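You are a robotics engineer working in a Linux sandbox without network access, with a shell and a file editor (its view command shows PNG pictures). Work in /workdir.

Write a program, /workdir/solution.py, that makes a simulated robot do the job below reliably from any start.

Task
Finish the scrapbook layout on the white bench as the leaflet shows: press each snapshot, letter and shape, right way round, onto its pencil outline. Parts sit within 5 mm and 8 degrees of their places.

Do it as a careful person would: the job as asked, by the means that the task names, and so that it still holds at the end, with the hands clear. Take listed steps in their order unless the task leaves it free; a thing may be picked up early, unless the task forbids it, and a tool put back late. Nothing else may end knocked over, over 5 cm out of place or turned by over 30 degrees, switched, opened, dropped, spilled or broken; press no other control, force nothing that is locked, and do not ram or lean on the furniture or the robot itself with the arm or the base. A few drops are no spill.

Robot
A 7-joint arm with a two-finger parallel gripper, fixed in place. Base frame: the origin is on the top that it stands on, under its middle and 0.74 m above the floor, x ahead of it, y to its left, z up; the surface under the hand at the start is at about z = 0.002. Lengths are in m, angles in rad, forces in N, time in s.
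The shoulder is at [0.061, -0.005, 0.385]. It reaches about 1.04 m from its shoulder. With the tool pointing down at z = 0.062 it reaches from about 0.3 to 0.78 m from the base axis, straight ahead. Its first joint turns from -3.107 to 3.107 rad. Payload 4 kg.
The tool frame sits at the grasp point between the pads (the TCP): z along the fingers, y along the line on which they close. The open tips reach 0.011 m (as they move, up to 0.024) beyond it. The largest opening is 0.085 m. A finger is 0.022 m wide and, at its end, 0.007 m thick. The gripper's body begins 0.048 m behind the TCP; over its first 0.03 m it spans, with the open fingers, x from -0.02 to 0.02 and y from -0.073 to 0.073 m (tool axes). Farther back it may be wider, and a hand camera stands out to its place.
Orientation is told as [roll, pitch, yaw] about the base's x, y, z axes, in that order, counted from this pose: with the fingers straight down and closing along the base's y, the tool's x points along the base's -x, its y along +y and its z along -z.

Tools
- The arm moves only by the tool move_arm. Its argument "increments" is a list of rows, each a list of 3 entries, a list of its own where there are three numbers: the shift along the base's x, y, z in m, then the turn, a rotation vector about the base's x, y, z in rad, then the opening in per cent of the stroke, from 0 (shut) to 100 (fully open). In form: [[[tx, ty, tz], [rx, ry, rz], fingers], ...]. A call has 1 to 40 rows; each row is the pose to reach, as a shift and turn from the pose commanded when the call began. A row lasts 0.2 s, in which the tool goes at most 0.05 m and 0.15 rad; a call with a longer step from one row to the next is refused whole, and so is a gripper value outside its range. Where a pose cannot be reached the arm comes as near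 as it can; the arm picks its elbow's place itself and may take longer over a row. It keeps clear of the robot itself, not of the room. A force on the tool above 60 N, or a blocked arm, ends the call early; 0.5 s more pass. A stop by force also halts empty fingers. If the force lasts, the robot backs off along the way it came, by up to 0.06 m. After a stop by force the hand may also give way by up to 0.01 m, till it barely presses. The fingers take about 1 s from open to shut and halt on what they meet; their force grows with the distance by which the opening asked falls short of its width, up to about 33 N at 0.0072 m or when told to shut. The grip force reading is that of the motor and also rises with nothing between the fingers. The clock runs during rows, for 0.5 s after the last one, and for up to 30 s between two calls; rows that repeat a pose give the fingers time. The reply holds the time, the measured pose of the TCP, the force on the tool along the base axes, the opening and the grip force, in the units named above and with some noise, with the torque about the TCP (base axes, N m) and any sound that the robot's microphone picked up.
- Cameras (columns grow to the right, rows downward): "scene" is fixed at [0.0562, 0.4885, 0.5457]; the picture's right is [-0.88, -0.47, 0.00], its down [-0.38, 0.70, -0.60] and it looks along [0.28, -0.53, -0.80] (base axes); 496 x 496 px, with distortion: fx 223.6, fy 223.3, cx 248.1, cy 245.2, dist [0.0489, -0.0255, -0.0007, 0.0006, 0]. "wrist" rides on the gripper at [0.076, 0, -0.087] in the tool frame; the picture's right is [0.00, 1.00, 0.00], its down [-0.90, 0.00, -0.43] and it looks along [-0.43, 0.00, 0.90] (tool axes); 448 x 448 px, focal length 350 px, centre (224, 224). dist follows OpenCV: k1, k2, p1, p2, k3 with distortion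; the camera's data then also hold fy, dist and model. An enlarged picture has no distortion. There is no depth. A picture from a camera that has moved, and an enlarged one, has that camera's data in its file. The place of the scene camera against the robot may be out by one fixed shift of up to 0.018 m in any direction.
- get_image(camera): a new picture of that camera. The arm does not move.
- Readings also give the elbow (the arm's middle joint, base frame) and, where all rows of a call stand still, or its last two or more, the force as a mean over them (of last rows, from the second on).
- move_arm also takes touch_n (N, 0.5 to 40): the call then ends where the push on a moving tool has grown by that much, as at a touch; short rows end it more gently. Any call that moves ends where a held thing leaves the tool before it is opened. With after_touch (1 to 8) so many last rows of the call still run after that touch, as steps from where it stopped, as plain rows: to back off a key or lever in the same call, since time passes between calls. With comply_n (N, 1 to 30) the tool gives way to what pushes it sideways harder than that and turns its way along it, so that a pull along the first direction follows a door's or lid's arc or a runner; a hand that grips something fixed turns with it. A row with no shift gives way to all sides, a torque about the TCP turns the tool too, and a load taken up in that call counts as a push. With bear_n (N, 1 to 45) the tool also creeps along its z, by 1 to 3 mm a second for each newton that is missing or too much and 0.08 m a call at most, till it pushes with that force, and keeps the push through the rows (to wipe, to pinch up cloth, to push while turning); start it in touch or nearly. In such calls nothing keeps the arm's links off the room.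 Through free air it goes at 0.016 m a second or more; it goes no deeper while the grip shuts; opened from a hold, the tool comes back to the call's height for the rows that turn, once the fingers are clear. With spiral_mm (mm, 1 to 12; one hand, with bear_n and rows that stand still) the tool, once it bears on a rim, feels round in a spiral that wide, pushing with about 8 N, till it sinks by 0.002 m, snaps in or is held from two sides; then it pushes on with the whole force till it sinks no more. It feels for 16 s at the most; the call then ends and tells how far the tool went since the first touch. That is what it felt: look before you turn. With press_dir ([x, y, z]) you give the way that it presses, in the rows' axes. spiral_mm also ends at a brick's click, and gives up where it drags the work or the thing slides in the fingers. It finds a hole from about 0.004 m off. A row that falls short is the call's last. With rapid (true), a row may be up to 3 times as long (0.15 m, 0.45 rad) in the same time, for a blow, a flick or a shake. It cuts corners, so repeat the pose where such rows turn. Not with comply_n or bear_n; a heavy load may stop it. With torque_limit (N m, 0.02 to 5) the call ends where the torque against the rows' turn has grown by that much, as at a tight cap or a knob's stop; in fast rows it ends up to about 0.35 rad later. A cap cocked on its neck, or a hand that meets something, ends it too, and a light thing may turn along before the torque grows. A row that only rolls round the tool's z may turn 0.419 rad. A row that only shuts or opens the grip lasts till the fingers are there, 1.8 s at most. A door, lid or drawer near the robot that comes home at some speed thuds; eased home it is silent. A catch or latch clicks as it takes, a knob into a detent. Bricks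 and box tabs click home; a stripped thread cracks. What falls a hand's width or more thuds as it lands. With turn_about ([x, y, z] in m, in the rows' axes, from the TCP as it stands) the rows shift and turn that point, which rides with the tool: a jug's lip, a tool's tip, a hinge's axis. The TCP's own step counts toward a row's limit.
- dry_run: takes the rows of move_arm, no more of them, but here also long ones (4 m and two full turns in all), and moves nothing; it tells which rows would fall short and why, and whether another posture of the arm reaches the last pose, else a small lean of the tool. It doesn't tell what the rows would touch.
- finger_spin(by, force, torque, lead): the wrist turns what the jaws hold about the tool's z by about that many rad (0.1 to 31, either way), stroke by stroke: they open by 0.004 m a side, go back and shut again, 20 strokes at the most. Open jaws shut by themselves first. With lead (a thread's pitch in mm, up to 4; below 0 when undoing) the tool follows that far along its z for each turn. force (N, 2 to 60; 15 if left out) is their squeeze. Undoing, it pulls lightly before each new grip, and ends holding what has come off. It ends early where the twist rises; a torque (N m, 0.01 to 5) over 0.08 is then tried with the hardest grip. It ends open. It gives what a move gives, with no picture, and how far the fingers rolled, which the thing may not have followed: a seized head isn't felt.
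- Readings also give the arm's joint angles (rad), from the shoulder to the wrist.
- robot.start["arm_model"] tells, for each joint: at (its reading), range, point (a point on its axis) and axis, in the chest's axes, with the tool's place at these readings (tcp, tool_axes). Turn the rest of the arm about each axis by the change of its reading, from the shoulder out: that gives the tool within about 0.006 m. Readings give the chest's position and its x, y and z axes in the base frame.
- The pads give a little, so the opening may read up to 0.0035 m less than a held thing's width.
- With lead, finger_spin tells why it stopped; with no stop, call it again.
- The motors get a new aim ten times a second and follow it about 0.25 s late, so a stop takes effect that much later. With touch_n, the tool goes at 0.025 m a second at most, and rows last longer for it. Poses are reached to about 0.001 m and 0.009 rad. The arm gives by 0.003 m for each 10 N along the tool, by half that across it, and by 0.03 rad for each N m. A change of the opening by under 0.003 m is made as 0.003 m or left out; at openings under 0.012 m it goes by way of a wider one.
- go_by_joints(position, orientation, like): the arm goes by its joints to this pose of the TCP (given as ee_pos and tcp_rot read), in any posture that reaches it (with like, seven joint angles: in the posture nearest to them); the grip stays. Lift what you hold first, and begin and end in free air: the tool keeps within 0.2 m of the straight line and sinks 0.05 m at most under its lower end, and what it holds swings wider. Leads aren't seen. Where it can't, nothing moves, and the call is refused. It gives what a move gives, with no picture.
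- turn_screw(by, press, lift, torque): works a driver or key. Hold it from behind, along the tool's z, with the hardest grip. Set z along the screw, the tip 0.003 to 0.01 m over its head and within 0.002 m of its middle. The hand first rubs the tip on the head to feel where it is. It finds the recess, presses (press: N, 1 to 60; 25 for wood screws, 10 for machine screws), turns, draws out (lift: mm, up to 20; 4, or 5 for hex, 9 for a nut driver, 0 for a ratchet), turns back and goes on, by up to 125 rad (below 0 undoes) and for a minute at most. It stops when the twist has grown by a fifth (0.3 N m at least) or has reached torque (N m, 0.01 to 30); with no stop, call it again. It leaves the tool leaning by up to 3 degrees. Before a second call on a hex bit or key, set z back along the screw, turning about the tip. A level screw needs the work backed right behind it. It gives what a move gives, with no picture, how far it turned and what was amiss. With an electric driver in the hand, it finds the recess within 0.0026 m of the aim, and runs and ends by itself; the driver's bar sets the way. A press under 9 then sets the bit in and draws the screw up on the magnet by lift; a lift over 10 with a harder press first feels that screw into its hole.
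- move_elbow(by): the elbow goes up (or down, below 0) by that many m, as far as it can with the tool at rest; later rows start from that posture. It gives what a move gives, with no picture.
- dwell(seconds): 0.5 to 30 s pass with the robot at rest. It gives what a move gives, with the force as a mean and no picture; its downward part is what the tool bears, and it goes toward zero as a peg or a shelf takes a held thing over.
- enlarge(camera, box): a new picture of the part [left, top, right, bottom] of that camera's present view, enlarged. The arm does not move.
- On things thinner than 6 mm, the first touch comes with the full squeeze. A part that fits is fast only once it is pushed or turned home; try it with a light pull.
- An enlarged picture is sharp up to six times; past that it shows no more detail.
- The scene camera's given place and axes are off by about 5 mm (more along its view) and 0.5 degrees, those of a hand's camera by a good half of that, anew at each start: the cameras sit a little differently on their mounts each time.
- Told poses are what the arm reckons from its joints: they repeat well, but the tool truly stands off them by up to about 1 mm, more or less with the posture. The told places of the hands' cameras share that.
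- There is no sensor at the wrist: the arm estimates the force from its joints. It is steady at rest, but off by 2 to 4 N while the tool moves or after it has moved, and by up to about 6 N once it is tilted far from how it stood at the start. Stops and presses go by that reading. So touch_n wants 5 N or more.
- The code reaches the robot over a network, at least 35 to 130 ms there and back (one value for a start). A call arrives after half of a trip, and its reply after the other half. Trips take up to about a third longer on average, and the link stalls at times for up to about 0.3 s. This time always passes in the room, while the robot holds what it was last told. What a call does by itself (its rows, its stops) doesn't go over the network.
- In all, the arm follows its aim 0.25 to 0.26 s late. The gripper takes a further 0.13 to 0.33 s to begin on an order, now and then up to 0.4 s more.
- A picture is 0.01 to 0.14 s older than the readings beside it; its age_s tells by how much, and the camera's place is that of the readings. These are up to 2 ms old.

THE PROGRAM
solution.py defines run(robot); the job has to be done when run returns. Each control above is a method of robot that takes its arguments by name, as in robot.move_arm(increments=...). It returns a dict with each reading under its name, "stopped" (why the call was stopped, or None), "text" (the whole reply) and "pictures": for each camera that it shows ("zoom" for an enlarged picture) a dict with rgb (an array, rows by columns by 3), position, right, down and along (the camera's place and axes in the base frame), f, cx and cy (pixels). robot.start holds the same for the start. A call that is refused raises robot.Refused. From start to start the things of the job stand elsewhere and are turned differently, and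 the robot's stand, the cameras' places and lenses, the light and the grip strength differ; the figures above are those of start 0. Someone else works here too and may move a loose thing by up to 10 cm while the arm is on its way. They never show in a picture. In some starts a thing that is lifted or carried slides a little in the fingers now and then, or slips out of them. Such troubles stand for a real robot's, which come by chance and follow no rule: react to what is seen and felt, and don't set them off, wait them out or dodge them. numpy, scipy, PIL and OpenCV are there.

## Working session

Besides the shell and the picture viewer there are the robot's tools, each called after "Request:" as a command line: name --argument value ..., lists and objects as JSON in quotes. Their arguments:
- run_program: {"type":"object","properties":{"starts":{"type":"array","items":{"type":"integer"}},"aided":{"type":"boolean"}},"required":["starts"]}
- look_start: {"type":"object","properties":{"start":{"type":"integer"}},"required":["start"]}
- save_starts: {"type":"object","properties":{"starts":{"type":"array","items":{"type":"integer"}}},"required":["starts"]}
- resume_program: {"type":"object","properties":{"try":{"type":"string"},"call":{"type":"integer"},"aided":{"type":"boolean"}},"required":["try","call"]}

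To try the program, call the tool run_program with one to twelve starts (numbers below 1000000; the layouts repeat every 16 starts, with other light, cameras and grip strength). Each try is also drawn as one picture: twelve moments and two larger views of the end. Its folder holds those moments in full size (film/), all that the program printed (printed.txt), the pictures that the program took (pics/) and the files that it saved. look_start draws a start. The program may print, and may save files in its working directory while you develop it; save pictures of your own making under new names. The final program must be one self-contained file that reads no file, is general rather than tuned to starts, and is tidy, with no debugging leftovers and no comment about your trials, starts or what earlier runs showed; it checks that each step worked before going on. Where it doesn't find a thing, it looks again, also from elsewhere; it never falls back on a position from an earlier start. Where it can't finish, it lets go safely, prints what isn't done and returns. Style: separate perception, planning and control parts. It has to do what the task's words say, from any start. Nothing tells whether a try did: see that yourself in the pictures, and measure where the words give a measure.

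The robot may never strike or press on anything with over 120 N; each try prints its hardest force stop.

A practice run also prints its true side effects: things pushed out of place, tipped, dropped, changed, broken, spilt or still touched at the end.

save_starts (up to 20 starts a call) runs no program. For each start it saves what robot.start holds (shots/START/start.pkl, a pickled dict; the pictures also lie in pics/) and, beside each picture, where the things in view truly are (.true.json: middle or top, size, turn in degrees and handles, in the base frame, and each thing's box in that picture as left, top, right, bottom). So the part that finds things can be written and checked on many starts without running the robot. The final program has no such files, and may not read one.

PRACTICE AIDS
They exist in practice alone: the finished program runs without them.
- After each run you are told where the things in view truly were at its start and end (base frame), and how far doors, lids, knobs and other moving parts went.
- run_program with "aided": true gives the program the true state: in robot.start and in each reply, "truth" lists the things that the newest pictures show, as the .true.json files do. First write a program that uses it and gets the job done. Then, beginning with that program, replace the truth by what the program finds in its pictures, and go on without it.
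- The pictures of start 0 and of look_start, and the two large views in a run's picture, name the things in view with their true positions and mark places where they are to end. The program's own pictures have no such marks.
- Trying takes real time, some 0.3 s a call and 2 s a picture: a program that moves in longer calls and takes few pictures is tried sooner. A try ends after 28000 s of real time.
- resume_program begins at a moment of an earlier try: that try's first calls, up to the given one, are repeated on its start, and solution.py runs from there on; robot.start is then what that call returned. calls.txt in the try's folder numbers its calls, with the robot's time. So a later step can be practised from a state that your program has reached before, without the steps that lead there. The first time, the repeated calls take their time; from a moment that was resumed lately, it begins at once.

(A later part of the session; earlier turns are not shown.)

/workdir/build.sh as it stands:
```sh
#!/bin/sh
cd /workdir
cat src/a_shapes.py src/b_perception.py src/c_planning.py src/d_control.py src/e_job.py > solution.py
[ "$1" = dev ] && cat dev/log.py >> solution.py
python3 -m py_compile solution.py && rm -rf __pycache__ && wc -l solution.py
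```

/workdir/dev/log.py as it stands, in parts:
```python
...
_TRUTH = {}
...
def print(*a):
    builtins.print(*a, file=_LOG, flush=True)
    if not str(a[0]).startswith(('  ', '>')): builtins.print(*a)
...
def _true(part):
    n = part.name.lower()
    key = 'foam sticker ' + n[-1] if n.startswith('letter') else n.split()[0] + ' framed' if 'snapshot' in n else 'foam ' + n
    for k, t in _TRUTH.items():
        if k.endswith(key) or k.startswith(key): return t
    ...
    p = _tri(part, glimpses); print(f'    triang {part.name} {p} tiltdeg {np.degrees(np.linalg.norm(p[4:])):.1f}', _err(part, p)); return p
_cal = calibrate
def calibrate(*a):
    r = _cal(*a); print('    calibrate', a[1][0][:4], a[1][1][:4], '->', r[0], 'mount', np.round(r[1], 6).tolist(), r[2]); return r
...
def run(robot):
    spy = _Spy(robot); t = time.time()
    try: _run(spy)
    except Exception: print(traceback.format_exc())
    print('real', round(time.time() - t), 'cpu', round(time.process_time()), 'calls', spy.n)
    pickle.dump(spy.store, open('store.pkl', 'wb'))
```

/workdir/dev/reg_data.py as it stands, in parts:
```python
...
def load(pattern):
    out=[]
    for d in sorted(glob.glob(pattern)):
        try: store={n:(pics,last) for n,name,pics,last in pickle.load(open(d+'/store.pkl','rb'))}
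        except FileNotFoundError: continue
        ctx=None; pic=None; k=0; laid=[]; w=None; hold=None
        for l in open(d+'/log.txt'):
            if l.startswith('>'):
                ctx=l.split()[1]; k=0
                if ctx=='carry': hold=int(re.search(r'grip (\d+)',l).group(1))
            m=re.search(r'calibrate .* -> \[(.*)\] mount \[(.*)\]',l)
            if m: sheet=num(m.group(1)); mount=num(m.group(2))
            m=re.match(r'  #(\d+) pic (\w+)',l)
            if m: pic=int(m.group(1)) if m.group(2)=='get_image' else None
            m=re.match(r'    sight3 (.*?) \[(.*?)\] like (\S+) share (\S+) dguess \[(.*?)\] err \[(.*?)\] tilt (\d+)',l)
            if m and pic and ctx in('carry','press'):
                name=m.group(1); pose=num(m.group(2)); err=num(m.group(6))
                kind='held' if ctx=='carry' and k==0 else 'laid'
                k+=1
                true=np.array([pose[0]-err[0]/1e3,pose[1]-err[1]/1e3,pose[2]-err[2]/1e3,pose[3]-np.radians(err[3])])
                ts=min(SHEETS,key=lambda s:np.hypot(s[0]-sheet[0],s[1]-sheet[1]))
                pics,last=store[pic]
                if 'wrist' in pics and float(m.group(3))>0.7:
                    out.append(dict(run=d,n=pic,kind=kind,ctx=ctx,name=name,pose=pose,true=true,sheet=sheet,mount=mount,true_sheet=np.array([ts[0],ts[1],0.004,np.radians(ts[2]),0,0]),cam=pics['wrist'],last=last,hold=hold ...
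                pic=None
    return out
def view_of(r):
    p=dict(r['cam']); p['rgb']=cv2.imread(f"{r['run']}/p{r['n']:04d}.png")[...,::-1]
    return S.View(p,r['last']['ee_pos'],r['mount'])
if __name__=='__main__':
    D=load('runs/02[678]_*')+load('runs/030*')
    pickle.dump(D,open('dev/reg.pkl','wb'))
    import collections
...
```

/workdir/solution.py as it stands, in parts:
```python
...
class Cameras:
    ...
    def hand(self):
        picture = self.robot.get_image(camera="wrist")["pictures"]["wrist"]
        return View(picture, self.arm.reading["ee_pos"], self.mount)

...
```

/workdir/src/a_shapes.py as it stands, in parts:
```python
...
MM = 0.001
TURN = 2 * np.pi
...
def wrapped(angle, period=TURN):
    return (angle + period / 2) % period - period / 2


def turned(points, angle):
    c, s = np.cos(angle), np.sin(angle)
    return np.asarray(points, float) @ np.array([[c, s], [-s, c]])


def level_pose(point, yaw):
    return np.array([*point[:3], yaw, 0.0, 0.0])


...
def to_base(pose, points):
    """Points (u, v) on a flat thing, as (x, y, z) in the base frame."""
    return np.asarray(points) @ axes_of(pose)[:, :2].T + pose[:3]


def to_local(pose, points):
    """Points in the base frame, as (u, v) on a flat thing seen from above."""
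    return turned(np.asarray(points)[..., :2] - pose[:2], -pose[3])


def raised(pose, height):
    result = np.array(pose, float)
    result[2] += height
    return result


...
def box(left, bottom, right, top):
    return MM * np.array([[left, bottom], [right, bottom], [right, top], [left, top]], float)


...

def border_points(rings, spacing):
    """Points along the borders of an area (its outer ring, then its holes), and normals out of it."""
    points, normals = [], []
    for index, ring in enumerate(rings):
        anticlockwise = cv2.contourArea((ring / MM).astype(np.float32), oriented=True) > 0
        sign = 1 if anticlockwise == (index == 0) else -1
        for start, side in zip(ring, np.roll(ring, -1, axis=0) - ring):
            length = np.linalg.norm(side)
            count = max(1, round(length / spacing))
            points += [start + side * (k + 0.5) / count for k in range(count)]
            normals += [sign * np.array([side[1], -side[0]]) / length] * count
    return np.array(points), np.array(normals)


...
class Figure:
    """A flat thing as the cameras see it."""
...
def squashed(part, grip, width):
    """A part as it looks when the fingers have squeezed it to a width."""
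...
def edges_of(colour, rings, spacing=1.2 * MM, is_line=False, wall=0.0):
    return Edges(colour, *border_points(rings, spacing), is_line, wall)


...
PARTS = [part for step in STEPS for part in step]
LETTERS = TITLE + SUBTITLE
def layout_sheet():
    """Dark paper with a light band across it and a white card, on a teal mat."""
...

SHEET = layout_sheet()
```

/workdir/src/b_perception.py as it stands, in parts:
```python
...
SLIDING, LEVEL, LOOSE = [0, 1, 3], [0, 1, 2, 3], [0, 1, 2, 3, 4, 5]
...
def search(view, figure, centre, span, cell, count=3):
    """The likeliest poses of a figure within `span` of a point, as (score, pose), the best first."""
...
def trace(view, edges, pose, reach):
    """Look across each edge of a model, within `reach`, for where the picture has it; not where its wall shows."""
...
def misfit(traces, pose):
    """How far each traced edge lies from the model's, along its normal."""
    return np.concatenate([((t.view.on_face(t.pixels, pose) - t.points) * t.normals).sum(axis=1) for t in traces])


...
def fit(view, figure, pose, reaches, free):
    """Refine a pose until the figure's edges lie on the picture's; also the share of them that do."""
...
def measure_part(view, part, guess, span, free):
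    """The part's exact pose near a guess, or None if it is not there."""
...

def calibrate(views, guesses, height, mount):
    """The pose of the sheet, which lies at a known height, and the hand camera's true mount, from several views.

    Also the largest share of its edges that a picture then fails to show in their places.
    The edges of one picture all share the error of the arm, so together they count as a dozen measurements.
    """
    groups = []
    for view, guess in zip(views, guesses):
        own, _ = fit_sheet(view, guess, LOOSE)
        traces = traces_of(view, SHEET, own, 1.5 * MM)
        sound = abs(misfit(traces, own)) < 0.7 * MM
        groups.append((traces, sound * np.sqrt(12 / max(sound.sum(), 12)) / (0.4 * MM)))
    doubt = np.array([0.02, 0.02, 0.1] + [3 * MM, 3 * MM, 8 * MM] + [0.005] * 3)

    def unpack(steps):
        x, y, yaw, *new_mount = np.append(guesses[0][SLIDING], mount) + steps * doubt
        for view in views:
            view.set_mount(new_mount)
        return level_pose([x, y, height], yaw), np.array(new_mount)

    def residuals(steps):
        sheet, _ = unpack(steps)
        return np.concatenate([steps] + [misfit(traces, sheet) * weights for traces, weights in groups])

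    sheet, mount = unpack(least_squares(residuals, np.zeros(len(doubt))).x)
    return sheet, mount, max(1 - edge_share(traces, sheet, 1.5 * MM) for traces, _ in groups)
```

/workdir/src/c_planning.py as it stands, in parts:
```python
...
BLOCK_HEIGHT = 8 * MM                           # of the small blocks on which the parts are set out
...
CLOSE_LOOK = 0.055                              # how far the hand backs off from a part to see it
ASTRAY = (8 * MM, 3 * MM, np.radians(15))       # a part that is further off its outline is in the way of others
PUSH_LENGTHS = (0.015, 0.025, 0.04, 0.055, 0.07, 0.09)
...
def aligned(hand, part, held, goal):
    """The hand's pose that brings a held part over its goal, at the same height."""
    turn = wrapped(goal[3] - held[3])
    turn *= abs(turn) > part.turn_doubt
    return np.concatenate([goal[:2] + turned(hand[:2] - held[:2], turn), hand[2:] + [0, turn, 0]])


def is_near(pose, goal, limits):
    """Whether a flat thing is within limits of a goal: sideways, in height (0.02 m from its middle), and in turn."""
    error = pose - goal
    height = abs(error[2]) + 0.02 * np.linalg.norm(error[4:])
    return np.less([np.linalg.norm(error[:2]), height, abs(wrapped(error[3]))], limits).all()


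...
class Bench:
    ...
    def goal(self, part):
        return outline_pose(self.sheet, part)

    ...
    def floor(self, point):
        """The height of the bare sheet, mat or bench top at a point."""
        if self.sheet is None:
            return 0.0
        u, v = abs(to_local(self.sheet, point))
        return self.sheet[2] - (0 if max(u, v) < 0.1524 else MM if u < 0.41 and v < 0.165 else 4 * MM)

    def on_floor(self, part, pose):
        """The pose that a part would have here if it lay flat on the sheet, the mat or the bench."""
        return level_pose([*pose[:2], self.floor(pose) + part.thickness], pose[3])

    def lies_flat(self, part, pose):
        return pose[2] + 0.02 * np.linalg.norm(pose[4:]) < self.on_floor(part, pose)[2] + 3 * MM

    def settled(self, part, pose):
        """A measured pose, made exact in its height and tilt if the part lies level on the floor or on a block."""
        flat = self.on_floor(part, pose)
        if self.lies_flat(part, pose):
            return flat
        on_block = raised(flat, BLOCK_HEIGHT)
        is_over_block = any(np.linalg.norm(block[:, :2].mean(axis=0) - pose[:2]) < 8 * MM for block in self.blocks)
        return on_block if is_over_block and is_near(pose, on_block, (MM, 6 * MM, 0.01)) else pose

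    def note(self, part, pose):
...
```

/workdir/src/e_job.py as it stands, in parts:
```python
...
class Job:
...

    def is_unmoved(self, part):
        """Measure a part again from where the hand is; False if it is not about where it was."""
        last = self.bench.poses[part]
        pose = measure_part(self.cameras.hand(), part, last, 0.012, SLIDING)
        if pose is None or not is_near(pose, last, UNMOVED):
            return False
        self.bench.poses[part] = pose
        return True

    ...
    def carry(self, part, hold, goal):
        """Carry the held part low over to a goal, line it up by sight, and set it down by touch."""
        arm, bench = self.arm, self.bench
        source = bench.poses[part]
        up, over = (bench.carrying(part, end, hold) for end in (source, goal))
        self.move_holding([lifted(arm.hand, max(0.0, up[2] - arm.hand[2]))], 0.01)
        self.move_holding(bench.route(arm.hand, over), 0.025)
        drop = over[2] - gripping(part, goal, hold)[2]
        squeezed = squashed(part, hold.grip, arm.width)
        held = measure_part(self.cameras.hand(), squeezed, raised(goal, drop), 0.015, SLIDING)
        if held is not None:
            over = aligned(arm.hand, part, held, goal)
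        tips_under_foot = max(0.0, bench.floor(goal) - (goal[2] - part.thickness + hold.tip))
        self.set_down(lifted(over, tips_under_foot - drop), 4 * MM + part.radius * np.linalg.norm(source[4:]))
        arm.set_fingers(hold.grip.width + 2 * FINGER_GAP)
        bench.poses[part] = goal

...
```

```bash
cd /workdir && cat > dev/reg1.py <<'EOF'
import sys,pickle,numpy as np,time
sys.path.insert(0,'/workdir/dev')
from reg_data import *
from multiprocessing import Pool
import cv2; cv2.setNumThreads(1)
D=pickle.load(open('dev/reg.pkl','rb'))
P={p.name:p for p in S.PARTS}; MM=1e-3
def figure(r,variant):
    if variant=='all': return S.SHEET
    k=S.PARTS.index(P[r['name']])
    edges=S.SHEET.edges[:2]+S.SHEET.edges[2+k+1:]
    if 'border' in variant:
        edges=edges+[S.edges_of(S.RED,[S.box(-152.4,-152.4,152.4,152.4)],4*MM)]
    return S.Figure('s',[],edges)
def one(r):
    v=view_of(r); res={}
    truth=S.to_local(r['true_sheet'],r['true'])
    res['none']=(1e3*(S.to_local(r['sheet'],r['pose'])-truth),1)
    for variant in('all','open','open+border'):
        for fn,free in(('S',S.SLIDING),('L',S.LEVEL)):
            seen,share=S.fit(v,figure(r,variant),r['sheet'],(4*MM,2*MM,1.2*MM),free)
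            # the part's place along its ray, at its height over the seen sheet
            dz=seen[2]-r['sheet'][2]
            p=r['pose'][:3]; ray=p-v.position; p=p+ray*dz/ray[2]
            res[variant+fn]=(1e3*(S.to_local(seen,p)-truth),share)
    return res
if __name__=='__main__':
    D=[r for r in D if r['ctx']=='carry' and np.abs(S.to_local(r['sheet'],r['pose'])-P[r['name']].place).max()<0.012]
    with Pool(2) as pool: R=pool.map(one,D)
    pickle.dump((D,R),open('dev/reg1.pkl','wb'))
    for kind in('laid','held'):
        for key in R[0]:
            e=np.array([np.linalg.norm(x[key][0]) for r,x in zip(D,R) if r['kind']==kind])
            e2=np.array([np.linalg.norm(x[key][0]) for r,x in zip(D,R) if r['kind']==kind and '030' in r['run']])
            sh=np.array([x[key][1] for r,x in zip(D,R) if r['kind']==kind])
            print(kind,key.ljust(14),len(e),'rms %.2f p95 %.1f max %.1f | 1013: rms %.2f max %.1f'%(np.sqrt((e**2).mean()),np.percentile(e,95),e.max(),np.sqrt((e2**2).mean()),e2.max()),'share',np.percentile(sh,[0,5,50]).round(2))
EOF
time python3 dev/reg1.py
```

```text
laid none           221 rms 0.85 p95 1.6 max 2.7 | 1013: rms 1.72 max 2.7 share [1. 1. 1.]
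laid allS           221 rms 0.87 p95 1.4 max 1.8 | 1013: rms 0.85 max 1.6 share [0.33 0.46 0.66]
laid allL           221 rms 0.87 p95 1.4 max 1.8 | 1013: rms 0.83 max 1.6 share [0.34 0.47 0.67]
laid openS          221 rms 0.86 p95 1.4 max 2.0 | 1013: rms 0.86 max 1.6 share [0.41 0.6  0.87]
laid openL          221 rms 0.98 p95 1.7 max 3.3 | 1013: rms 1.12 max 2.1 share [0.56 0.64 0.88]
laid open+borderS   221 rms 0.80 p95 1.3 max 1.7 | 1013: rms 0.77 max 1.3 share [0.38 0.57 0.74]
laid open+borderL   221 rms 0.82 p95 1.3 max 1.8 | 1013: rms 0.84 max 1.5 share [0.54 0.59 0.77]
held none           206 rms 1.50 p95 2.9 max 5.6 | 1013: rms 2.92 max 5.6 share [1. 1. 1.]
held allS           206 rms 1.46 p95 2.6 max 4.8 | 1013: rms 1.83 max 4.3 share [0.37 0.41 0.58]
held allL           206 rms 1.49 p95 2.6 max 4.7 | 1013: rms 1.75 max 4.1 share [0.36 0.42 0.59]
held openS          206 rms 1.58 p95 2.9 max 4.7 | 1013: rms 1.76 max 3.9 share [0.36 0.42 0.75]
held openL          206 rms 11.87 p95 6.0 max 81.1 | 1013: rms 21.70 max 74.5 share [0.   0.4  0.75]
held open+borderS   206 rms 1.41 p95 2.5 max 4.7 | 1013: rms 1.89 max 4.7 share [0.31 0.44 0.67]
held open+borderL   206 rms 1.41 p95 2.5 max 4.4 | 1013: rms 1.76 max 4.2 share [0.38 0.44 0.67]
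real	1m13.970s
user	2m22.673s
sys	0m0.694s
```

```bash
cd /workdir && cat > dev/reg2.py <<'EOF'
import pickle,numpy as np
D,R=pickle.load(open('dev/reg1.pkl','rb'))
for kind in('laid','held'):
  for name in sorted({r['name'] for r in D}):
    s=f'{kind} {name:15s}'
    for key in('none','allS','open+borderS'):
        e=np.array([x[key][0] for r,x in zip(D,R) if r['kind']==kind and r['name']==name])
        s+=f' | {key} {e.mean(0).round(1)} sd {e.std(0).round(1)}'.ljust(42)
    print(s)
import sys; sys.path.insert(0,'.'); import solution as S
P={p.name:p for p in S.PARTS}
print('true placing error (u,v) mm, and turn')
for name in sorted({r['name'] for r in D}):
    rows=[r for r in D if r['kind']=='laid' and r['name']==name]
    e=np.array([1e3*(S.to_local(r['true_sheet'],r['true'])-P[name].place) for r in rows])
    print(name.ljust(15),e.mean(0).round(1),e.std(0).round(1),np.linalg.norm(e,axis=1).max().round(1))
EOF
python3 dev/reg2.py
```

```text
laid flower          | none [0.1 0. ] sd [0.4 0.5]             | allS [0.8 0.1] sd [0.4 0.5]             | open+borderS [0.5 0. ] sd [0.4 0.4]    
laid green snapshot  | none [0.1 0.4] sd [0.5 0.6]             | allS [0.1 0.3] sd [0.3 0.4]             | open+borderS [0.1 0.3] sd [0.3 0.4]    
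laid heart           | none [0.2 0.2] sd [0.5 0.6]             | allS [-0.3 -0.1] sd [0.4 0.6]           | open+borderS [ 0.2 -0.2] sd [0.4 0.6]  
laid letter C        | none [-0.5 -0.3] sd [0.7 0.5]           | allS [-0.1 -1. ] sd [0.5 0.3]           | open+borderS [ 0.2 -0.8] sd [0.5 0.3]  
laid letter F        | none [ 0.  -0.1] sd [0.8 0.6]           | allS [0.3 0.1] sd [0.5 0.5]             | open+borderS [ 0.2 -0.1] sd [0.5 0.4]  
laid letter N        | none [0.3 0.1] sd [0.4 0.5]             | allS [ 0.7 -0.2] sd [0.4 0.4]           | open+borderS [ 0.6 -0.2] sd [0.4 0.4]  
laid letter O        | none [-0.3 -0.1] sd [0.7 0.4]           | allS [-0.3 -0.8] sd [0.5 0.2]           | open+borderS [-0.3 -0.7] sd [0.5 0.2]  
laid letter P        | none [-0.1  0.1] sd [0.8 0.5]           | allS [-0.  -0.3] sd [0.6 0.3]           | open+borderS [-0.  -0.3] sd [0.6 0.3]  
laid letter R        | none [-0.3  0. ] sd [0.7 0.5]           | allS [-0.  -0.8] sd [0.5 0.4]           | open+borderS [ 0.1 -0.7] sd [0.5 0.4]  
laid letter U        | none [ 0.3 -0.2] sd [0.5 0.6]           | allS [ 0.7 -0.2] sd [0.4 0.4]           | open+borderS [ 0.6 -0.3] sd [0.4 0.4]  
laid pink snapshot   | none [0.2 0.2] sd [0.6 0.4]             | allS [0.2 0.3] sd [0.3 0.4]             | open+borderS [0.3 0.2] sd [0.3 0.5]    
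laid teal snapshot   | none [0.2 0.1] sd [0.5 0.4]             | allS [0.4 0.1] sd [0.3 0.3]             | open+borderS [0.4 0.1] sd [0.3 0.3]    
held flower          | none [0.  0.3] sd [0.6 0.9]             | allS [0.7 0.2] sd [0.4 0.8]             | open+borderS [0.3 0.2] sd [0.4 0.8]    
held green snapshot  | none [0.2 1.1] sd [0.6 0.9]             | allS [0.2 0.9] sd [0.3 1.1]             | open+borderS [0.2 0.8] sd [0.2 1.1]    
held heart           | none [0.2 0.8] sd [1.6 1.1]             | allS [-0.3  0.4] sd [1.6 0.9]           | open+borderS [0.2 0.3] sd [1.5 0.8]    
held letter C        | none [-0.8 -0.2] sd [1.1 0.6]           | allS [-0.4 -0.9] sd [1.1 0.5]           | open+borderS [-0.1 -0.7] sd [1.  0.5]  
held letter F        | none [ 0.1 -0.4] sd [1.5 0.5]           | allS [ 0.5 -0.3] sd [1.4 0.5]           | open+borderS [ 0.4 -0.4] sd [1.4 0.5]  
held letter N        | none [0.6 0.1] sd [0.5 1. ]             | allS [ 0.9 -0.3] sd [0.4 0.9]           | open+borderS [ 0.9 -0.3] sd [0.4 0.9]  
held letter O        | none [-1.2 -0.3] sd [0.8 0.4]           | allS [-1.2 -0.9] sd [0.7 0.3]           | open+borderS [-1.2 -0.8] sd [0.7 0.3]  
held letter P        | none [-0.3 -0.2] sd [1.5 0.5]           | allS [-0.3 -0.6] sd [1.2 0.3]           | open+borderS [-0.3 -0.6] sd [1.1 0.3]  
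held letter R        | none [-1.  -0.2] sd [1.2 0.4]           | allS [-0.8 -1. ] sd [1.2 0.3]           | open+borderS [-0.7 -0.8] sd [1.1 0.3]  
held letter U        | none [0.8 0. ] sd [0.5 0.5]             | allS [ 1.1 -0.1] sd [0.5 0.4]           | open+borderS [ 1.  -0.2] sd [0.5 0.4]  
held pink snapshot   | none [0.1 0.8] sd [0.5 0.8]             | allS [0.2 0.8] sd [0.3 0.7]             | open+borderS [0.3 0.8] sd [0.4 0.7]    
held teal snapshot   | none [0.1 0.7] sd [0.5 0.5]             | allS [0.3 0.6] sd [0.3 0.4]             | open+borderS [0.3 0.6] sd [0.3 0.4]    
true placing error (u,v) mm, and turn
flower          [-0.1 -0.3] [0.6 0.9] 2.3
green snapshot  [-0.1 -0.4] [0.7 0.7] 2.8
heart           [-0.2 -0.7] [1.6 1.3] 6.4
letter C        [0.9 0.3] [1.3 0.6] 3.0
letter F        [0.3 0.6] [2.4 0.8] 7.6
letter N        [-0.7  0.3] [0.7 1. ] 3.3
letter O        [0.9 0.4] [0.7 0.5] 2.6
letter P        [-0.1 -0.1] [1.2 1.2] 4.7
letter R        [1.1 0.3] [1.4 0.6] 4.3
letter U        [-0.6  0.4] [0.9 0.7] 2.4
pink snapshot   [ 0.3 -0.5] [0.7 1. ] 2.2
teal snapshot   [ 0.  -0.4] [0.5 0.6] 1.4
```

```bash
cd /workdir && cat > dev/reg3.py <<'EOF'
import pickle,numpy as np,sys
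sys.path.insert(0,'.'); import solution as S
D,R=pickle.load(open('dev/reg1.pkl','rb'))
P={p.name:p for p in S.PARTS}
rows=[]
for (a,xa),(b,xb) in zip(zip(D,R),list(zip(D,R))[1:]):
    if a['kind']=='held' and b['kind']=='laid' and a['name']==b['name'] and b['n']-a['n']<9:
        pl=P[a['name']].place
        final=1e3*(S.to_local(b['true_sheet'],b['true'])-pl)
        off=1e3*(S.to_local(a['sheet'],a['pose'])-pl)
        tr=1e3*(S.to_local(a['true_sheet'],a['true'])-pl)
        rows.append((final+off,off,tr+xa['allS'][0],a))
base=np.array([r[0] for r in rows]); off=np.array([r[1] for r in rows]); reg=np.array([r[2] for r in rows])
def soft(o,t):
    n=np.linalg.norm(o,axis=1,keepdims=True); return o*np.maximum(1-t/np.maximum(n,1e-9),0)
def hard(o,t): return o*(np.linalg.norm(o,axis=1,keepdims=True)>t)
for nm,o in(('plain',off),('registered',reg)):
    for pn,c in(('none',0*o),('full',o),('half',o/2),('soft1',soft(o,1)),('soft1.5',soft(o,1.5)),('soft2',soft(o,2)),('hard3',hard(o,3))):
        e=np.linalg.norm(base-c,axis=1)
        print(nm,pn.ljust(8),len(e),'rms %.2f p90 %.1f p97 %.1f max %.1f  >2.5: %d'%(np.sqrt((e**2).mean()),*np.percentile(e,[90,97]),e.max(),(e>2.5).sum()))
for r in rows:
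    if np.linalg.norm(r[0])>3 or np.linalg.norm(r[1])>3: print(r[3]['run'][5:],r[3]['name'],'tilt',r[3]['tilt'],'uncorrected',r[0].round(1),'seen',r[1].round(1),'reg',r[2].round(1))
EOF
python3 dev/reg3.py
```

```text
plain none     206 rms 1.16 p90 1.7 p97 2.4 max 4.2  >2.5: 4
plain full     206 rms 1.55 p90 2.3 p97 3.3 max 6.4  >2.5: 17
plain half     206 rms 1.22 p90 2.0 p97 2.5 max 3.7  >2.5: 7
plain soft1    206 rms 1.21 p90 1.8 p97 2.5 max 5.4  >2.5: 7
plain soft1.5  206 rms 1.18 p90 1.7 p97 2.4 max 4.9  >2.5: 4
plain soft2    206 rms 1.17 p90 1.7 p97 2.4 max 4.4  >2.5: 5
plain hard3    206 rms 1.22 p90 1.7 p97 2.4 max 6.4  >2.5: 5
registered none     206 rms 1.16 p90 1.7 p97 2.4 max 4.2  >2.5: 4
registered full     206 rms 1.55 p90 2.3 p97 3.0 max 5.1  >2.5: 12
registered half     206 rms 1.14 p90 1.8 p97 2.2 max 2.9  >2.5: 5
registered soft1    206 rms 1.15 p90 1.6 p97 2.4 max 4.1  >2.5: 5
registered soft1.5  206 rms 1.12 p90 1.6 p97 2.3 max 3.6  >2.5: 3
registered soft2    206 rms 1.12 p90 1.7 p97 2.4 max 3.3  >2.5: 4
registered hard3    206 rms 1.21 p90 1.7 p97 2.5 max 5.1  >2.5: 6
026_start25 letter U tilt 0 uncorrected [ 4.2 -0.3] seen [3.5 0. ] reg [ 4.5 -0.7]
028_start9 heart tilt 10 uncorrected [-1.   1.9] seen [-3.6  0.2] reg [-4.1  0.2]
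030_start1013 letter R tilt 0 uncorrected [4.  0.5] seen [0.7 0.2] reg [ 2.7 -0.8]
030_start1013 heart tilt 0 uncorrected [-0.2  0.4] seen [ 6.2 -0.3] reg [ 4.9 -0.1]
```

```bash
cd /workdir && cat > dev/reg4.py <<'EOF'
import sys,pickle,numpy as np,collections
sys.path.insert(0,'/workdir/dev')
from reg_data import *
D=pickle.load(open('dev/reg.pkl','rb')); MM=1e-3
P={p.name:p for p in S.PARTS}
acc=collections.defaultdict(list)
names=['band','card']+[p.name for p in S.PARTS]
for r in D:
    if r['kind']!='laid' or r['ctx']!='carry' or '028' in r['run'] or '030' in r['run']: continue
    v=view_of(r); k=S.PARTS.index(P[r['name']])
    for i,(nm,e) in enumerate(zip(names,S.SHEET.edges)):
        t=S.trace(v,e,r['sheet'],2*MM)
        if len(t.points)<3: continue
        m=S.misfit([t],r['sheet'])*1e3
        state='' if i<2 else ('covered' if i-2<=k else 'open')
        nm=nm.split()[-1] if 'snap' in nm else ('outline' if i>=2 else nm)
        for side,n in (('+u',[1,0]),('-u',[-1,0]),('+v',[0,1]),('-v',[0,-1])):
            s=t.normals@n>0.9
            if s.sum()>=2: acc[nm,state,side].append((np.median(m[s]),s.sum()))
for k in sorted(acc):
    a=np.array(acc[k]); print(k,len(a),'outward %.2f sd %.2f pts %.0f'%(np.median(a[:,0]),a[:,0].std(),a[:,1].mean()))
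EOF
python3 dev/reg4.py
```

```text
('band', '', '+u') 71 outward -0.21 sd 0.48 pts 11
('band', '', '+v') 100 outward 0.49 sd 0.48 pts 27
('band', '', '-u') 51 outward 0.43 sd 0.46 pts 10
('band', '', '-v') 99 outward -0.15 sd 0.47 pts 25
('card', '', '+u') 67 outward -0.27 sd 0.61 pts 13
('card', '', '+v') 80 outward 0.34 sd 0.45 pts 14
('card', '', '-u') 56 outward 0.62 sd 0.47 pts 12
('card', '', '-v') 66 outward -0.03 sd 0.44 pts 16
('outline', 'covered', '+u') 183 outward 0.02 sd 0.98 pts 5
('outline', 'covered', '+v') 227 outward 0.47 sd 0.78 pts 5
('outline', 'covered', '-u') 249 outward 0.30 sd 0.70 pts 8
('outline', 'covered', '-v') 208 outward -0.56 sd 0.80 pts 5
('outline', 'open', '+u') 257 outward -0.13 sd 0.49 pts 8
('outline', 'open', '+v') 243 outward 0.28 sd 0.53 pts 6
('outline', 'open', '-u') 268 outward 0.22 sd 0.53 pts 7
('outline', 'open', '-v') 270 outward -0.29 sd 0.53 pts 6
('snapshot', 'covered', '+u') 279 outward -0.28 sd 0.85 pts 10
('snapshot', 'covered', '+v') 222 outward -0.16 sd 0.89 pts 9
('snapshot', 'covered', '-u') 290 outward -0.11 sd 0.75 pts 12
('snapshot', 'covered', '-v') 167 outward -0.53 sd 0.83 pts 8
('snapshot', 'open', '+u') 24 outward -0.16 sd 0.40 pts 19
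('snapshot', 'open', '+v') 24 outward -0.43 sd 0.47 pts 10
('snapshot', 'open', '-u') 23 outward -0.41 sd 0.45 pts 8
('snapshot', 'open', '-v') 24 outward 0.02 sd 0.62 pts 10
```

```bash
cd /workdir && python3 - <<'EOF'
def sub(path, old, new):
    s = open(path).read()
    assert s.count(old) == 1, (path, old, s.count(old))
    open(path, 'w').write(s.replace(old, new))

sub('src/b_perception.py', '''def calibrate(views, guesses, height, mount):
''', '''def register(view, sheet, point):
    """Shift a view to show the sheet's lines in their places, so that the arm's error cancels at a point among them."""
    if abs(to_local(sheet, point)).max() < PAPER:
        seen, share = fit(view, SHEET, sheet, (4 * MM, 2 * MM, 1.2 * MM), SLIDING)
        shift = (to_base(sheet, to_local(seen, point)) - point[:3])[:2]
        if share > 0.3 and np.linalg.norm(shift) < 4 * MM:
            view.position[:2] += shift


def calibrate(views, guesses, height, mount):
''')

sub('src/a_shapes.py', '''SHEET = layout_sheet()
''', '''SHEET = layout_sheet()
PAPER = 152.4 * MM      # half of the sheet's side
''')

sub('src/a_shapes.py', '''def border_points(rings, spacing):
''', '''def depth_within(points, point):
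    """How far a point lies within the convex hull of points, as seen from above."""
    ring = cv2.convexHull((points[:, :2] / MM).astype(np.float32))
    return MM * cv2.pointPolygonTest(ring, (point[:2] / MM).tolist(), True)


def border_points(rings, spacing):
''')

sub('src/c_planning.py', '''0 if max(u, v) < 0.1524 else''', '''0 if max(u, v) < PAPER else''')

sub('src/c_planning.py', '''    """The hand's pose that brings a held part over its goal, at the same height."""
    turn = wrapped(goal[3] - held[3])
    turn *= abs(turn) > part.turn_doubt
    return np.concatenate([goal[:2] + turned(hand[:2] - held[:2], turn), hand[2:] + [0, turn, 0]])
''', '''    """The hand's pose that brings a held part over its goal, at the same height, as far as its offset is certain."""
    shift, turn = goal[:2] - held[:2], wrapped(goal[3] - held[3])
    shift *= 1 - HELD_DOUBT / max(np.linalg.norm(shift), HELD_DOUBT)
    turn *= abs(turn) > part.turn_doubt
    return np.concatenate([held[:2] + shift + turned(hand[:2] - held[:2], turn), hand[2:] + [0, turn, 0]])
''')

sub('src/c_planning.py', '''ASTRAY = (''', '''HELD_DOUBT = 1.5 * MM                           # by how much a part's place may be misread between the fingers
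ASTRAY = (''')

sub('src/c_planning.py', '''    def settled(self, part, pose):
        """A measured pose, made exact in its height and tilt if the part lies level on the floor or on a block."""
        flat = self.on_floor(part, pose)
        if self.lies_flat(part, pose):
            return flat
        on_block = raised(flat, BLOCK_HEIGHT)
        is_over_block = any(np.linalg.norm(block[:, :2].mean(axis=0) - pose[:2]) < 8 * MM for block in self.blocks)
        return on_block if is_over_block and is_near(pose, on_block, (MM, 6 * MM, 0.01)) else pose
''', '''    def supports(self, but):
        """The level tops on which a part may lie, each as points (x, y, top): blocks, and parts that lie flat."""
        return self.blocks + [to_base(pose, part.rim) for part, pose in self.poses.items()
                              if part is not but and self.lies_flat(part, pose)]

    def settled(self, part, pose):
        """A measured pose, made exact in its height and tilt if the part lies level on the floor or on a support."""
        if self.lies_flat(part, pose):
            return self.on_floor(part, pose)
        for top in self.supports(but=part):
            on_top = level_pose([*pose[:2], top[0, 2] + part.thickness], pose[3])
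            if depth_within(top, pose) > 2 * MM and is_near(pose, on_top, (MM, 6 * MM, 0.01)):
                return on_top
        return pose
''')

sub('src/e_job.py', '''    def is_unmoved(self, part):
        """Measure a part again from where the hand is; False if it is not about where it was."""
        last = self.bench.poses[part]
        pose = measure_part(self.cameras.hand(), part, last, 0.012, SLIDING)
''', '''    def glance(self, part, guess, span):
        """A part's pose as seen from where the hand is, or None if it is not near the guess."""
        view = self.cameras.hand()
        register(view, self.bench.sheet, guess)
        return measure_part(view, part, guess, span, SLIDING)

    def is_unmoved(self, part):
        """Measure a part again from where the hand is; False if it is not about where it was."""
        last = self.bench.poses[part]
        pose = self.glance(part, last, 0.012)
''')

sub('src/e_job.py', '''        squeezed = squashed(part, hold.grip, arm.width)
        held = measure_part(self.cameras.hand(), squeezed, raised(goal, drop), 0.015, SLIDING)
''', '''        held = self.glance(squashed(part, hold.grip, arm.width), raised(goal, drop), 0.015)
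''')

sub('dev/log.py', '''_cal = calibrate
''', '''_reg = register
def register(view, sheet, point):
    p = view.position.copy(); _reg(view, sheet, point); print('    register', np.round(1e3 * (view.position - p)[:2], 1), 'at', np.round(1e3 * to_local(sheet, point)))
_cal = calibrate
''')
EOF
./build.sh && awk 'length>120' solution.py; python3 -m pyflakes solution.py 2>/dev/null; ./build.sh dev; cat dev/end.py | head -40
```

```text
1617 solution.py
1695 solution.py
"""end.py RUN... : errors of the last true poses in the log's store"""
```

```bash
cd /workdir && python3 - <<'EOF'
s=open('dev/log.py').read()
s=s.replace("""    print('real',""","""    sh = _TRUTH.get('pencil marked layout sheet')
    if sh:
        ts = level_pose(sh['centre'], np.radians(sh['yaw']))
        print('FINAL', ' '.join(f"{p.name.split()[-1 if p in LETTERS else 0]}:{1e3*np.linalg.norm(to_local(ts, _true(p)['centre'])-p.place):.1f}/{np.degrees(wrapped(np.radians(_true(p)['yaw'])-ts[3], TURN/p.symmetry)):.0f}" for p in PARTS if _true(p)))
    print('real',""")
open('dev/log.py','w').write(s)
EOF
./build.sh dev
```

```text
1699 solution.py
```

Request:
run_program --starts '[1013,1011,1015,1016]' --aided true

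```text
start 1013: the program ran to its end; ended at 645 s after 473 calls; force stops 0; side effects: none; picture: runs/031_start1013/film.png
truly, at the start (base frame, m): foam sticker c middle [0.318, 0.411, 0.014], turned -90.0 degrees; foam sticker r middle [0.396, 0.477, 0.014], turned -90.0 degrees; foam sticker o middle [0.24, 0.345, 0.014], turned -90.0 degrees; foam sticker p middle [0.318, 0.477, 0.014], turned -90.0 degrees; foam sticker f middle [0.24, 0.477, 0.014], turned -90.0 degrees; foam sticker u middle [0.396, 0.411, 0.014], turned -90.0 degrees; foam sticker n middle [0.318, 0.345, 0.014], turned -90.0 degrees; teal framed snapshot middle [0.39, -0.162, 0.014], turned -90.0 degrees; pink framed snapshot middle [0.27, -0.115, 0.014], turned -90.0 degrees; green framed snapshot middle [0.27, -0.21, 0.014], turned -90.0 degrees; red foam heart middle [0.237, 0.411, 0.014], turned -90.0 degrees; blue foam flower middle [0.396, 0.345, 0.015], turned -90.0 degrees; scrapbook layout leaflet middle [0.581, 0.122, 0.133], turned -91.0 degrees
truly, at the end (base frame, m): foam sticker c middle [0.418, 0.226, 0.008], turned -90.0 degrees; foam sticker r middle [0.418, 0.186, 0.008], turned -91.0 degrees; foam sticker o middle [0.418, 0.146, 0.008], turned -90.0 degrees; foam sticker p middle [0.417, 0.109, 0.008], turned -91.0 degrees; foam sticker f middle [0.204, 0.091, 0.008], turned -90.0 degrees; foam sticker u middle [0.203, 0.053, 0.008], turned -90.0 degrees; foam sticker n middle [0.203, 0.012, 0.008], turned -91.0 degrees; teal framed snapshot middle [0.31, 0.208, 0.007], turned -90.0 degrees; pink framed snapshot middle [0.309, 0.12, 0.007], turned -90.0 degrees; green framed snapshot middle [0.31, 0.033, 0.007], turned -91.0 degrees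; red foam heart middle [0.413, 0.021, 0.007], turned -90.0 degrees; blue foam flower middle [0.202, 0.209, 0.008], turned -90.0 degrees; pencil marked layout sheet middle [0.31, 0.12, 0.004], turned -90.0 degrees; scrapbook layout leaflet middle [0.581, 0.122, 0.133], turned -91.0 degrees
While laying the letter P: stopped in row 17: the held thing left the tool; the commanded pose is now the measured one
All parts are pressed onto their outlines.
FINAL green:1.0/-1 pink:1.0/0 teal:0.0/0 P:0.5/-1 O:2.6/0 R:2.6/-1 C:2.6/0 N:0.4/-1 U:1.3/0 F:0.9/0 flower:1.4/0 heart:1.4/0
real 732 cpu 64 calls 473

start 1011: the program ran to its end; ended at 653 s after 474 calls; force stops 0; side effects: none; picture: runs/031_start1011/film.png
truly, at the start (base frame, m): foam sticker c middle [0.586, 0.136, 0.014], turned -135.0 degrees; foam sticker r middle [0.688, 0.128, 0.014], turned -135.0 degrees; foam sticker o middle [0.484, 0.145, 0.014], turned -135.0 degrees; foam sticker p middle [0.633, 0.183, 0.014], turned -135.0 degrees; foam sticker f middle [0.578, 0.238, 0.014], turned -135.0 degrees; foam sticker u middle [0.641, 0.081, 0.014], turned -135.0 degrees; foam sticker n middle [0.54, 0.09, 0.014], turned -135.0 degrees; teal framed snapshot middle [0.232, -0.32, 0.014], turned -135.0 degrees; pink framed snapshot middle [0.18, -0.202, 0.014], turned -135.0 degrees; green framed snapshot middle [0.113, -0.269, 0.014], turned -135.0 degrees; red foam heart middle [0.529, 0.194, 0.014], turned -135.0 degrees; blue foam flower middle [0.595, 0.035, 0.015], turned -135.0 degrees
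truly, at the end (base frame, m): foam sticker c middle [0.526, -0.064, 0.008], turned -135.0 degrees; foam sticker r middle [0.498, -0.091, 0.008], turned -136.0 degrees; foam sticker o middle [0.47, -0.12, 0.008], turned -135.0 degrees; foam sticker p middle [0.441, -0.148, 0.008], turned -136.0 degrees; foam sticker f middle [0.278, -0.009, 0.008], turned -136.0 degrees; foam sticker u middle [0.251, -0.036, 0.008], turned -136.0 degrees; foam sticker n middle [0.222, -0.065, 0.008], turned -136.0 degrees; teal framed snapshot middle [0.438, -0.002, 0.007], turned -135.0 degrees; pink framed snapshot middle [0.375, -0.063, 0.007], turned -136.0 degrees; green framed snapshot middle [0.313, -0.126, 0.007], turned -135.0 degrees; red foam heart middle [0.378, -0.208, 0.007], turned -135.0 degrees; blue foam flower middle [0.364, 0.075, 0.008], turned -135.0 degrees; pencil marked layout sheet middle [0.375, -0.064, 0.004], turned -135.0 degrees; scrapbook layout leaflet middle [0.63, -0.188, 0.133], turned -134.0 degrees
While laying the teal snapshot: stopped in row 7: the held thing left the tool; the commanded pose is now the measured one
All parts are pressed onto their outlines.
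FINAL green:0.3/0 pink:1.0/-1 teal:0.8/0 P:1.5/-1 O:0.7/0 R:0.8/-1 C:1.5/0 N:1.0/-1 U:0.9/-1 F:1.5/-1 flower:1.1/0 heart:0.5/0
real 747 cpu 65 calls 474

start 1015: the program ran to its end; ended at 986 s after 698 calls; force stops 0; side effects: none; picture: runs/031_start1015/film.png
truly, at the start (base frame, m): foam sticker c middle [0.586, 0.136, 0.014], turned -135.0 degrees; foam sticker r middle [0.688, 0.128, 0.014], turned -135.0 degrees; foam sticker o middle [0.484, 0.145, 0.014], turned -135.0 degrees; foam sticker p middle [0.633, 0.183, 0.014], turned -135.0 degrees; foam sticker f middle [0.578, 0.238, 0.014], turned -135.0 degrees; foam sticker u middle [0.641, 0.081, 0.014], turned -135.0 degrees; foam sticker n middle [0.54, 0.09, 0.014], turned -135.0 degrees; teal framed snapshot middle [0.232, -0.32, 0.014], turned -135.0 degrees; pink framed snapshot middle [0.18, -0.202, 0.014], turned -135.0 degrees; green framed snapshot middle [0.113, -0.269, 0.014], turned -135.0 degrees; red foam heart middle [0.529, 0.194, 0.014], turned -135.0 degrees; blue foam flower middle [0.595, 0.035, 0.015], turned -135.0 degrees; pencil marked layout sheet middle [0.375, -0.064, 0.004], turned -135.0 degrees
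truly, at the end (base frame, m): foam sticker c middle [0.526, -0.063, 0.008], turned -135.0 degrees; foam sticker r middle [0.499, -0.092, 0.008], turned -136.0 degrees; foam sticker o middle [0.47, -0.12, 0.008], turned -135.0 degrees; foam sticker p middle [0.442, -0.148, 0.008], turned -136.0 degrees; foam sticker f middle [0.279, -0.009, 0.008], turned -135.0 degrees; foam sticker u middle [0.251, -0.038, 0.008], turned -135.0 degrees; foam sticker n middle [0.222, -0.065, 0.008], turned -135.0 degrees; teal framed snapshot middle [0.437, -0.002, 0.007], turned -135.0 degrees; pink framed snapshot middle [0.375, -0.064, 0.007], turned -135.0 degrees; green framed snapshot middle [0.313, -0.126, 0.007], turned -135.0 degrees; red foam heart middle [0.379, -0.208, 0.007], turned -135.0 degrees; blue foam flower middle [0.363, 0.075, 0.008], turned -135.0 degrees; pencil marked layout sheet middle [0.375, -0.064, 0.004], turned -135.0 degrees; scrapbook layout leaflet middle [0.571, -0.253, 0.133], turned -134.0 degrees
While laying the green snapshot: stopped in row 11: the held thing left the tool; the commanded pose is now the measured one
While laying the letter R: stopped in row 3: the held thing left the tool; the commanded pose is now the measured one
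While laying the letter N: stopped in row 3: the held thing left the tool; the commanded pose is now the measured one
While laying the letter N: stopped in row 3: the held thing left the tool; the commanded pose is now the measured one
While laying the letter U: stopped in row 3: the held thing left the tool; the commanded pose is now the measured one
While laying the flower: stopped in row 3: the held thing left the tool; the commanded pose is now the measured one
All parts are pressed onto their outlines.
FINAL green:0.3/0 pink:0.0/0 teal:0.3/0 P:0.6/-1 O:0.7/0 R:0.9/-1 C:1.0/0 N:1.0/0 U:1.2/0 F:0.6/0 flower:0.2/0 heart:0.5/0
real 1089 cpu 100 calls 698

start 1016: the program ran to its end; ended at 635 s after 476 calls; force stops 0; side effects: none; picture: runs/031_start1016/film.png
truly, at the start (base frame, m): foam sticker c middle [0.318, 0.411, 0.014], turned -90.0 degrees; foam sticker r middle [0.396, 0.477, 0.014], turned -90.0 degrees; foam sticker o middle [0.24, 0.345, 0.014], turned -90.0 degrees; foam sticker p middle [0.318, 0.477, 0.014], turned -90.0 degrees; foam sticker f middle [0.24, 0.477, 0.014], turned -90.0 degrees; foam sticker u middle [0.396, 0.411, 0.014], turned -90.0 degrees; foam sticker n middle [0.318, 0.345, 0.014], turned -90.0 degrees; teal framed snapshot middle [0.39, -0.162, 0.014], turned -90.0 degrees; pink framed snapshot middle [0.27, -0.115, 0.014], turned -90.0 degrees; green framed snapshot middle [0.27, -0.21, 0.014], turned -90.0 degrees; red foam heart middle [0.237, 0.411, 0.014], turned -90.0 degrees; blue foam flower middle [0.396, 0.345, 0.015], turned -90.0 degrees; scrapbook layout leaflet middle [0.587, 0.136, 0.133], turned -90.0 degrees; pencil marked layout sheet middle [0.31, 0.12, 0.004], turned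 -90.0 degrees
truly, at the end (base frame, m): foam sticker c middle [0.417, 0.228, 0.008], turned -91.0 degrees; foam sticker r middle [0.417, 0.188, 0.008], turned -91.0 degrees; foam sticker o middle [0.417, 0.147, 0.008], turned -90.0 degrees; foam sticker p middle [0.417, 0.108, 0.008], turned -90.0 degrees; foam sticker f middle [0.203, 0.091, 0.008], turned -90.0 degrees; foam sticker u middle [0.203, 0.051, 0.008], turned -90.0 degrees; foam sticker n middle [0.203, 0.012, 0.008], turned -90.0 degrees; teal framed snapshot middle [0.311, 0.209, 0.007], turned -90.0 degrees; pink framed snapshot middle [0.311, 0.121, 0.007], turned -90.0 degrees; green framed snapshot middle [0.31, 0.032, 0.007], turned -90.0 degrees; red foam heart middle [0.414, 0.021, 0.007], turned -90.0 degrees; blue foam flower middle [0.203, 0.21, 0.008], turned -90.0 degrees; pencil marked layout sheet middle [0.31, 0.12, 0.004], turned -90.0 degrees; scrapbook layout leaflet middle [0.587, 0.136, 0.133], turned -90.0 degrees
All parts are pressed onto their outlines.
FINAL green:0.0/0 pink:1.4/0 teal:1.4/0 P:0.7/0 O:1.3/0 R:0.4/-1 C:0.4/-1 N:0.4/0 U:0.8/0 F:0.7/0 flower:0.5/0 heart:0.5/0
real 742 cpu 66 calls 476
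```

```bash
cd /workdir && python3 - <<'EOF'
import re
L=open('runs/031_start1015/log.txt').read().split('\n')
for i,l in enumerate(L):
    if l.startswith('> carry'):
        prev=[x for x in L[i-4:i] if ' w ' in x][-2:]
        nxt=[x for x in L[i+1:i+5] if ' w ' in x][:2]
        f=lambda x: re.search(r' (n\d+T?) ',x).group(1)+' z'+re.search(r', (\S+)\] \[',x).group(1)+' '+re.search(r' w \S+ \S+',x).group(0)+(' LOST' if 'left the tool' in x else '')
        print(l[8:].ljust(55),' | '.join(map(f,prev[-1:])),' => ',' | '.join(map(f,nxt)))
EOF
grep -h "register" runs/031_*/log.txt | awk '{print}' | python3 -c "
import sys,re,numpy as np
a=np.array([[float(x) for x in re.findall(r'-?\d+\.?\d*',l)] for l in sys.stdin])
on=abs(a[:,2:]).max(1)<152
n=np.linalg.norm(a[on,:2],axis=1); print(on.sum(),(n==0).sum(),np.percentile(n,[50,90,100]))"
```

```text
green snapshot grip 0 twist -7.85 lean 0.0 tip 0.5      n3 z0.0319  w 0.056 21.0  =>  n3 z0.0504  w 0.056 21.3 | n11 z0.0503  w 0.0455 0.1 LOST
green snapshot grip 0 twist -7.85 lean 0.0 tip 0.5      n3 z0.0243  w 0.056 5.4  =>  n4 z0.05  w 0.056 5.4 | n2 z0.0502  w 0.056 5.4
pink snapshot grip 0 twist -7.85 lean -0.1 tip 0.1      n3 z0.0322  w 0.056 5.5  =>  n3 z0.0509  w 0.056 6.0 | n11 z0.0511  w 0.056 5.1
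teal snapshot grip 0 twist -7.85 lean 0.0 tip 0.5       n3 z0.0315  w 0.056 20.9  =>  n3 z0.0504  w 0.056 21.1 | n17 z0.0504  w 0.056 20.9
letter P grip 90 twist -6.28 lean 0.0 tip 0.5           n3 z0.0342  w 0.0367 3.3  =>  n3 z0.053  w 0.0367 3.3 | n17 z0.053  w 0.0367 3.5
letter O grip 90 twist -6.28 lean 0.0 tip 0.5           n3 z0.0348  w 0.0364 2.7 LOST  =>  n3 z0.0529  w 0.0364 3.3 | n12 z0.0532  w 0.0364 3.5
letter R grip 90 twist -6.28 lean 0.0 tip 0.5           n3 z0.034  w 0.0445 1.5 LOST  =>  n3 z0.0529  w 0.0373 0.2 LOST | n3 z0.053  w 0.0344 0.0
letter R grip 90 twist -6.28 lean 0.1 tip 0.1           n3 z0.0358  w 0.0367 3.2  =>  n3 z0.0536  w 0.0364 2.9 | n13 z0.053  w 0.0364 3.6
letter R grip 90 twist -9.42 lean 0.0 tip 0.5           n3 z0.0279  w 0.0364 3.9  =>  n4 z0.053  w 0.0364 4.2 | n2 z0.0527  w 0.0367 4.1
letter C grip 90 twist -6.28 lean 0.0 tip 0.5           n3 z0.035  w 0.034 7.1  =>  n3 z0.0535  w 0.034 7.0 | n10 z0.0531  w 0.034 6.3
letter N grip 90 twist -9.42 lean 0.5 tip -1.2          n3 z0.0357  w 0.0389 1.7  =>  n3 z0.0547  w 0.0419 1.4 LOST | n3 z0.0547  w 0.0347 0.1
letter N grip 90 twist -9.42 lean 0.4 tip -0.9          n3 z0.0355  w 0.0436 1.2  =>  n3 z0.0551  w 0.0367 0.1 LOST | n3 z0.0551  w 0.034 0.0
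letter N grip 90 twist -9.42 lean 0.6 tip -1.6          n3 z0.0342  w 0.0364 3.6  =>  n4 z0.0549  w 0.0364 3.3 | n16 z0.0551  w 0.0364 3.1
letter U grip 90 twist -9.42 lean 0.3 tip -0.5          n3 z0.0359  w 0.0439 1.1  =>  n3 z0.0544  w 0.0364 0.1 LOST | n3 z0.0546  w 0.0364 0.1
letter U grip 90 twist -6.28 lean -0.3 tip -0.5         n3 z0.036  w 0.036 4.1  =>  n3 z0.0547  w 0.036 3.8 | n18 z0.0543  w 0.036 4.3
letter F grip 90 twist -6.28 lean -0.2 tip -0.2         n3 z0.0349  w 0.0364 4.0  =>  n3 z0.0537  w 0.0364 4.0 | n17 z0.0552  w 0.0364 4.5
flower grip 0 twist -7.85 lean 0.0 tip 0.5              n3 z0.0348  w 0.0367 3.8 LOST  =>  n3 z0.0534  w 0.0356 0.1 LOST | n3 z0.0531  w 0.0356 0.1
flower grip 0 twist -7.85 lean 0.1 tip 0.1              n3 z0.0349  w 0.0344 3.5  =>  n3 z0.0534  w 0.0344 3.5 | n11 z0.0542  w 0.0344 3.9
heart grip 0 twist -7.85 lean 0.0 tip 0.5               n3 z0.0342  w 0.038 6.3  =>  n3 z0.0518  w 0.038 6.5 | n19 z0.052  w 0.038 6.3
152 2 [0.67082039 1.52216662 2.47386338]
```

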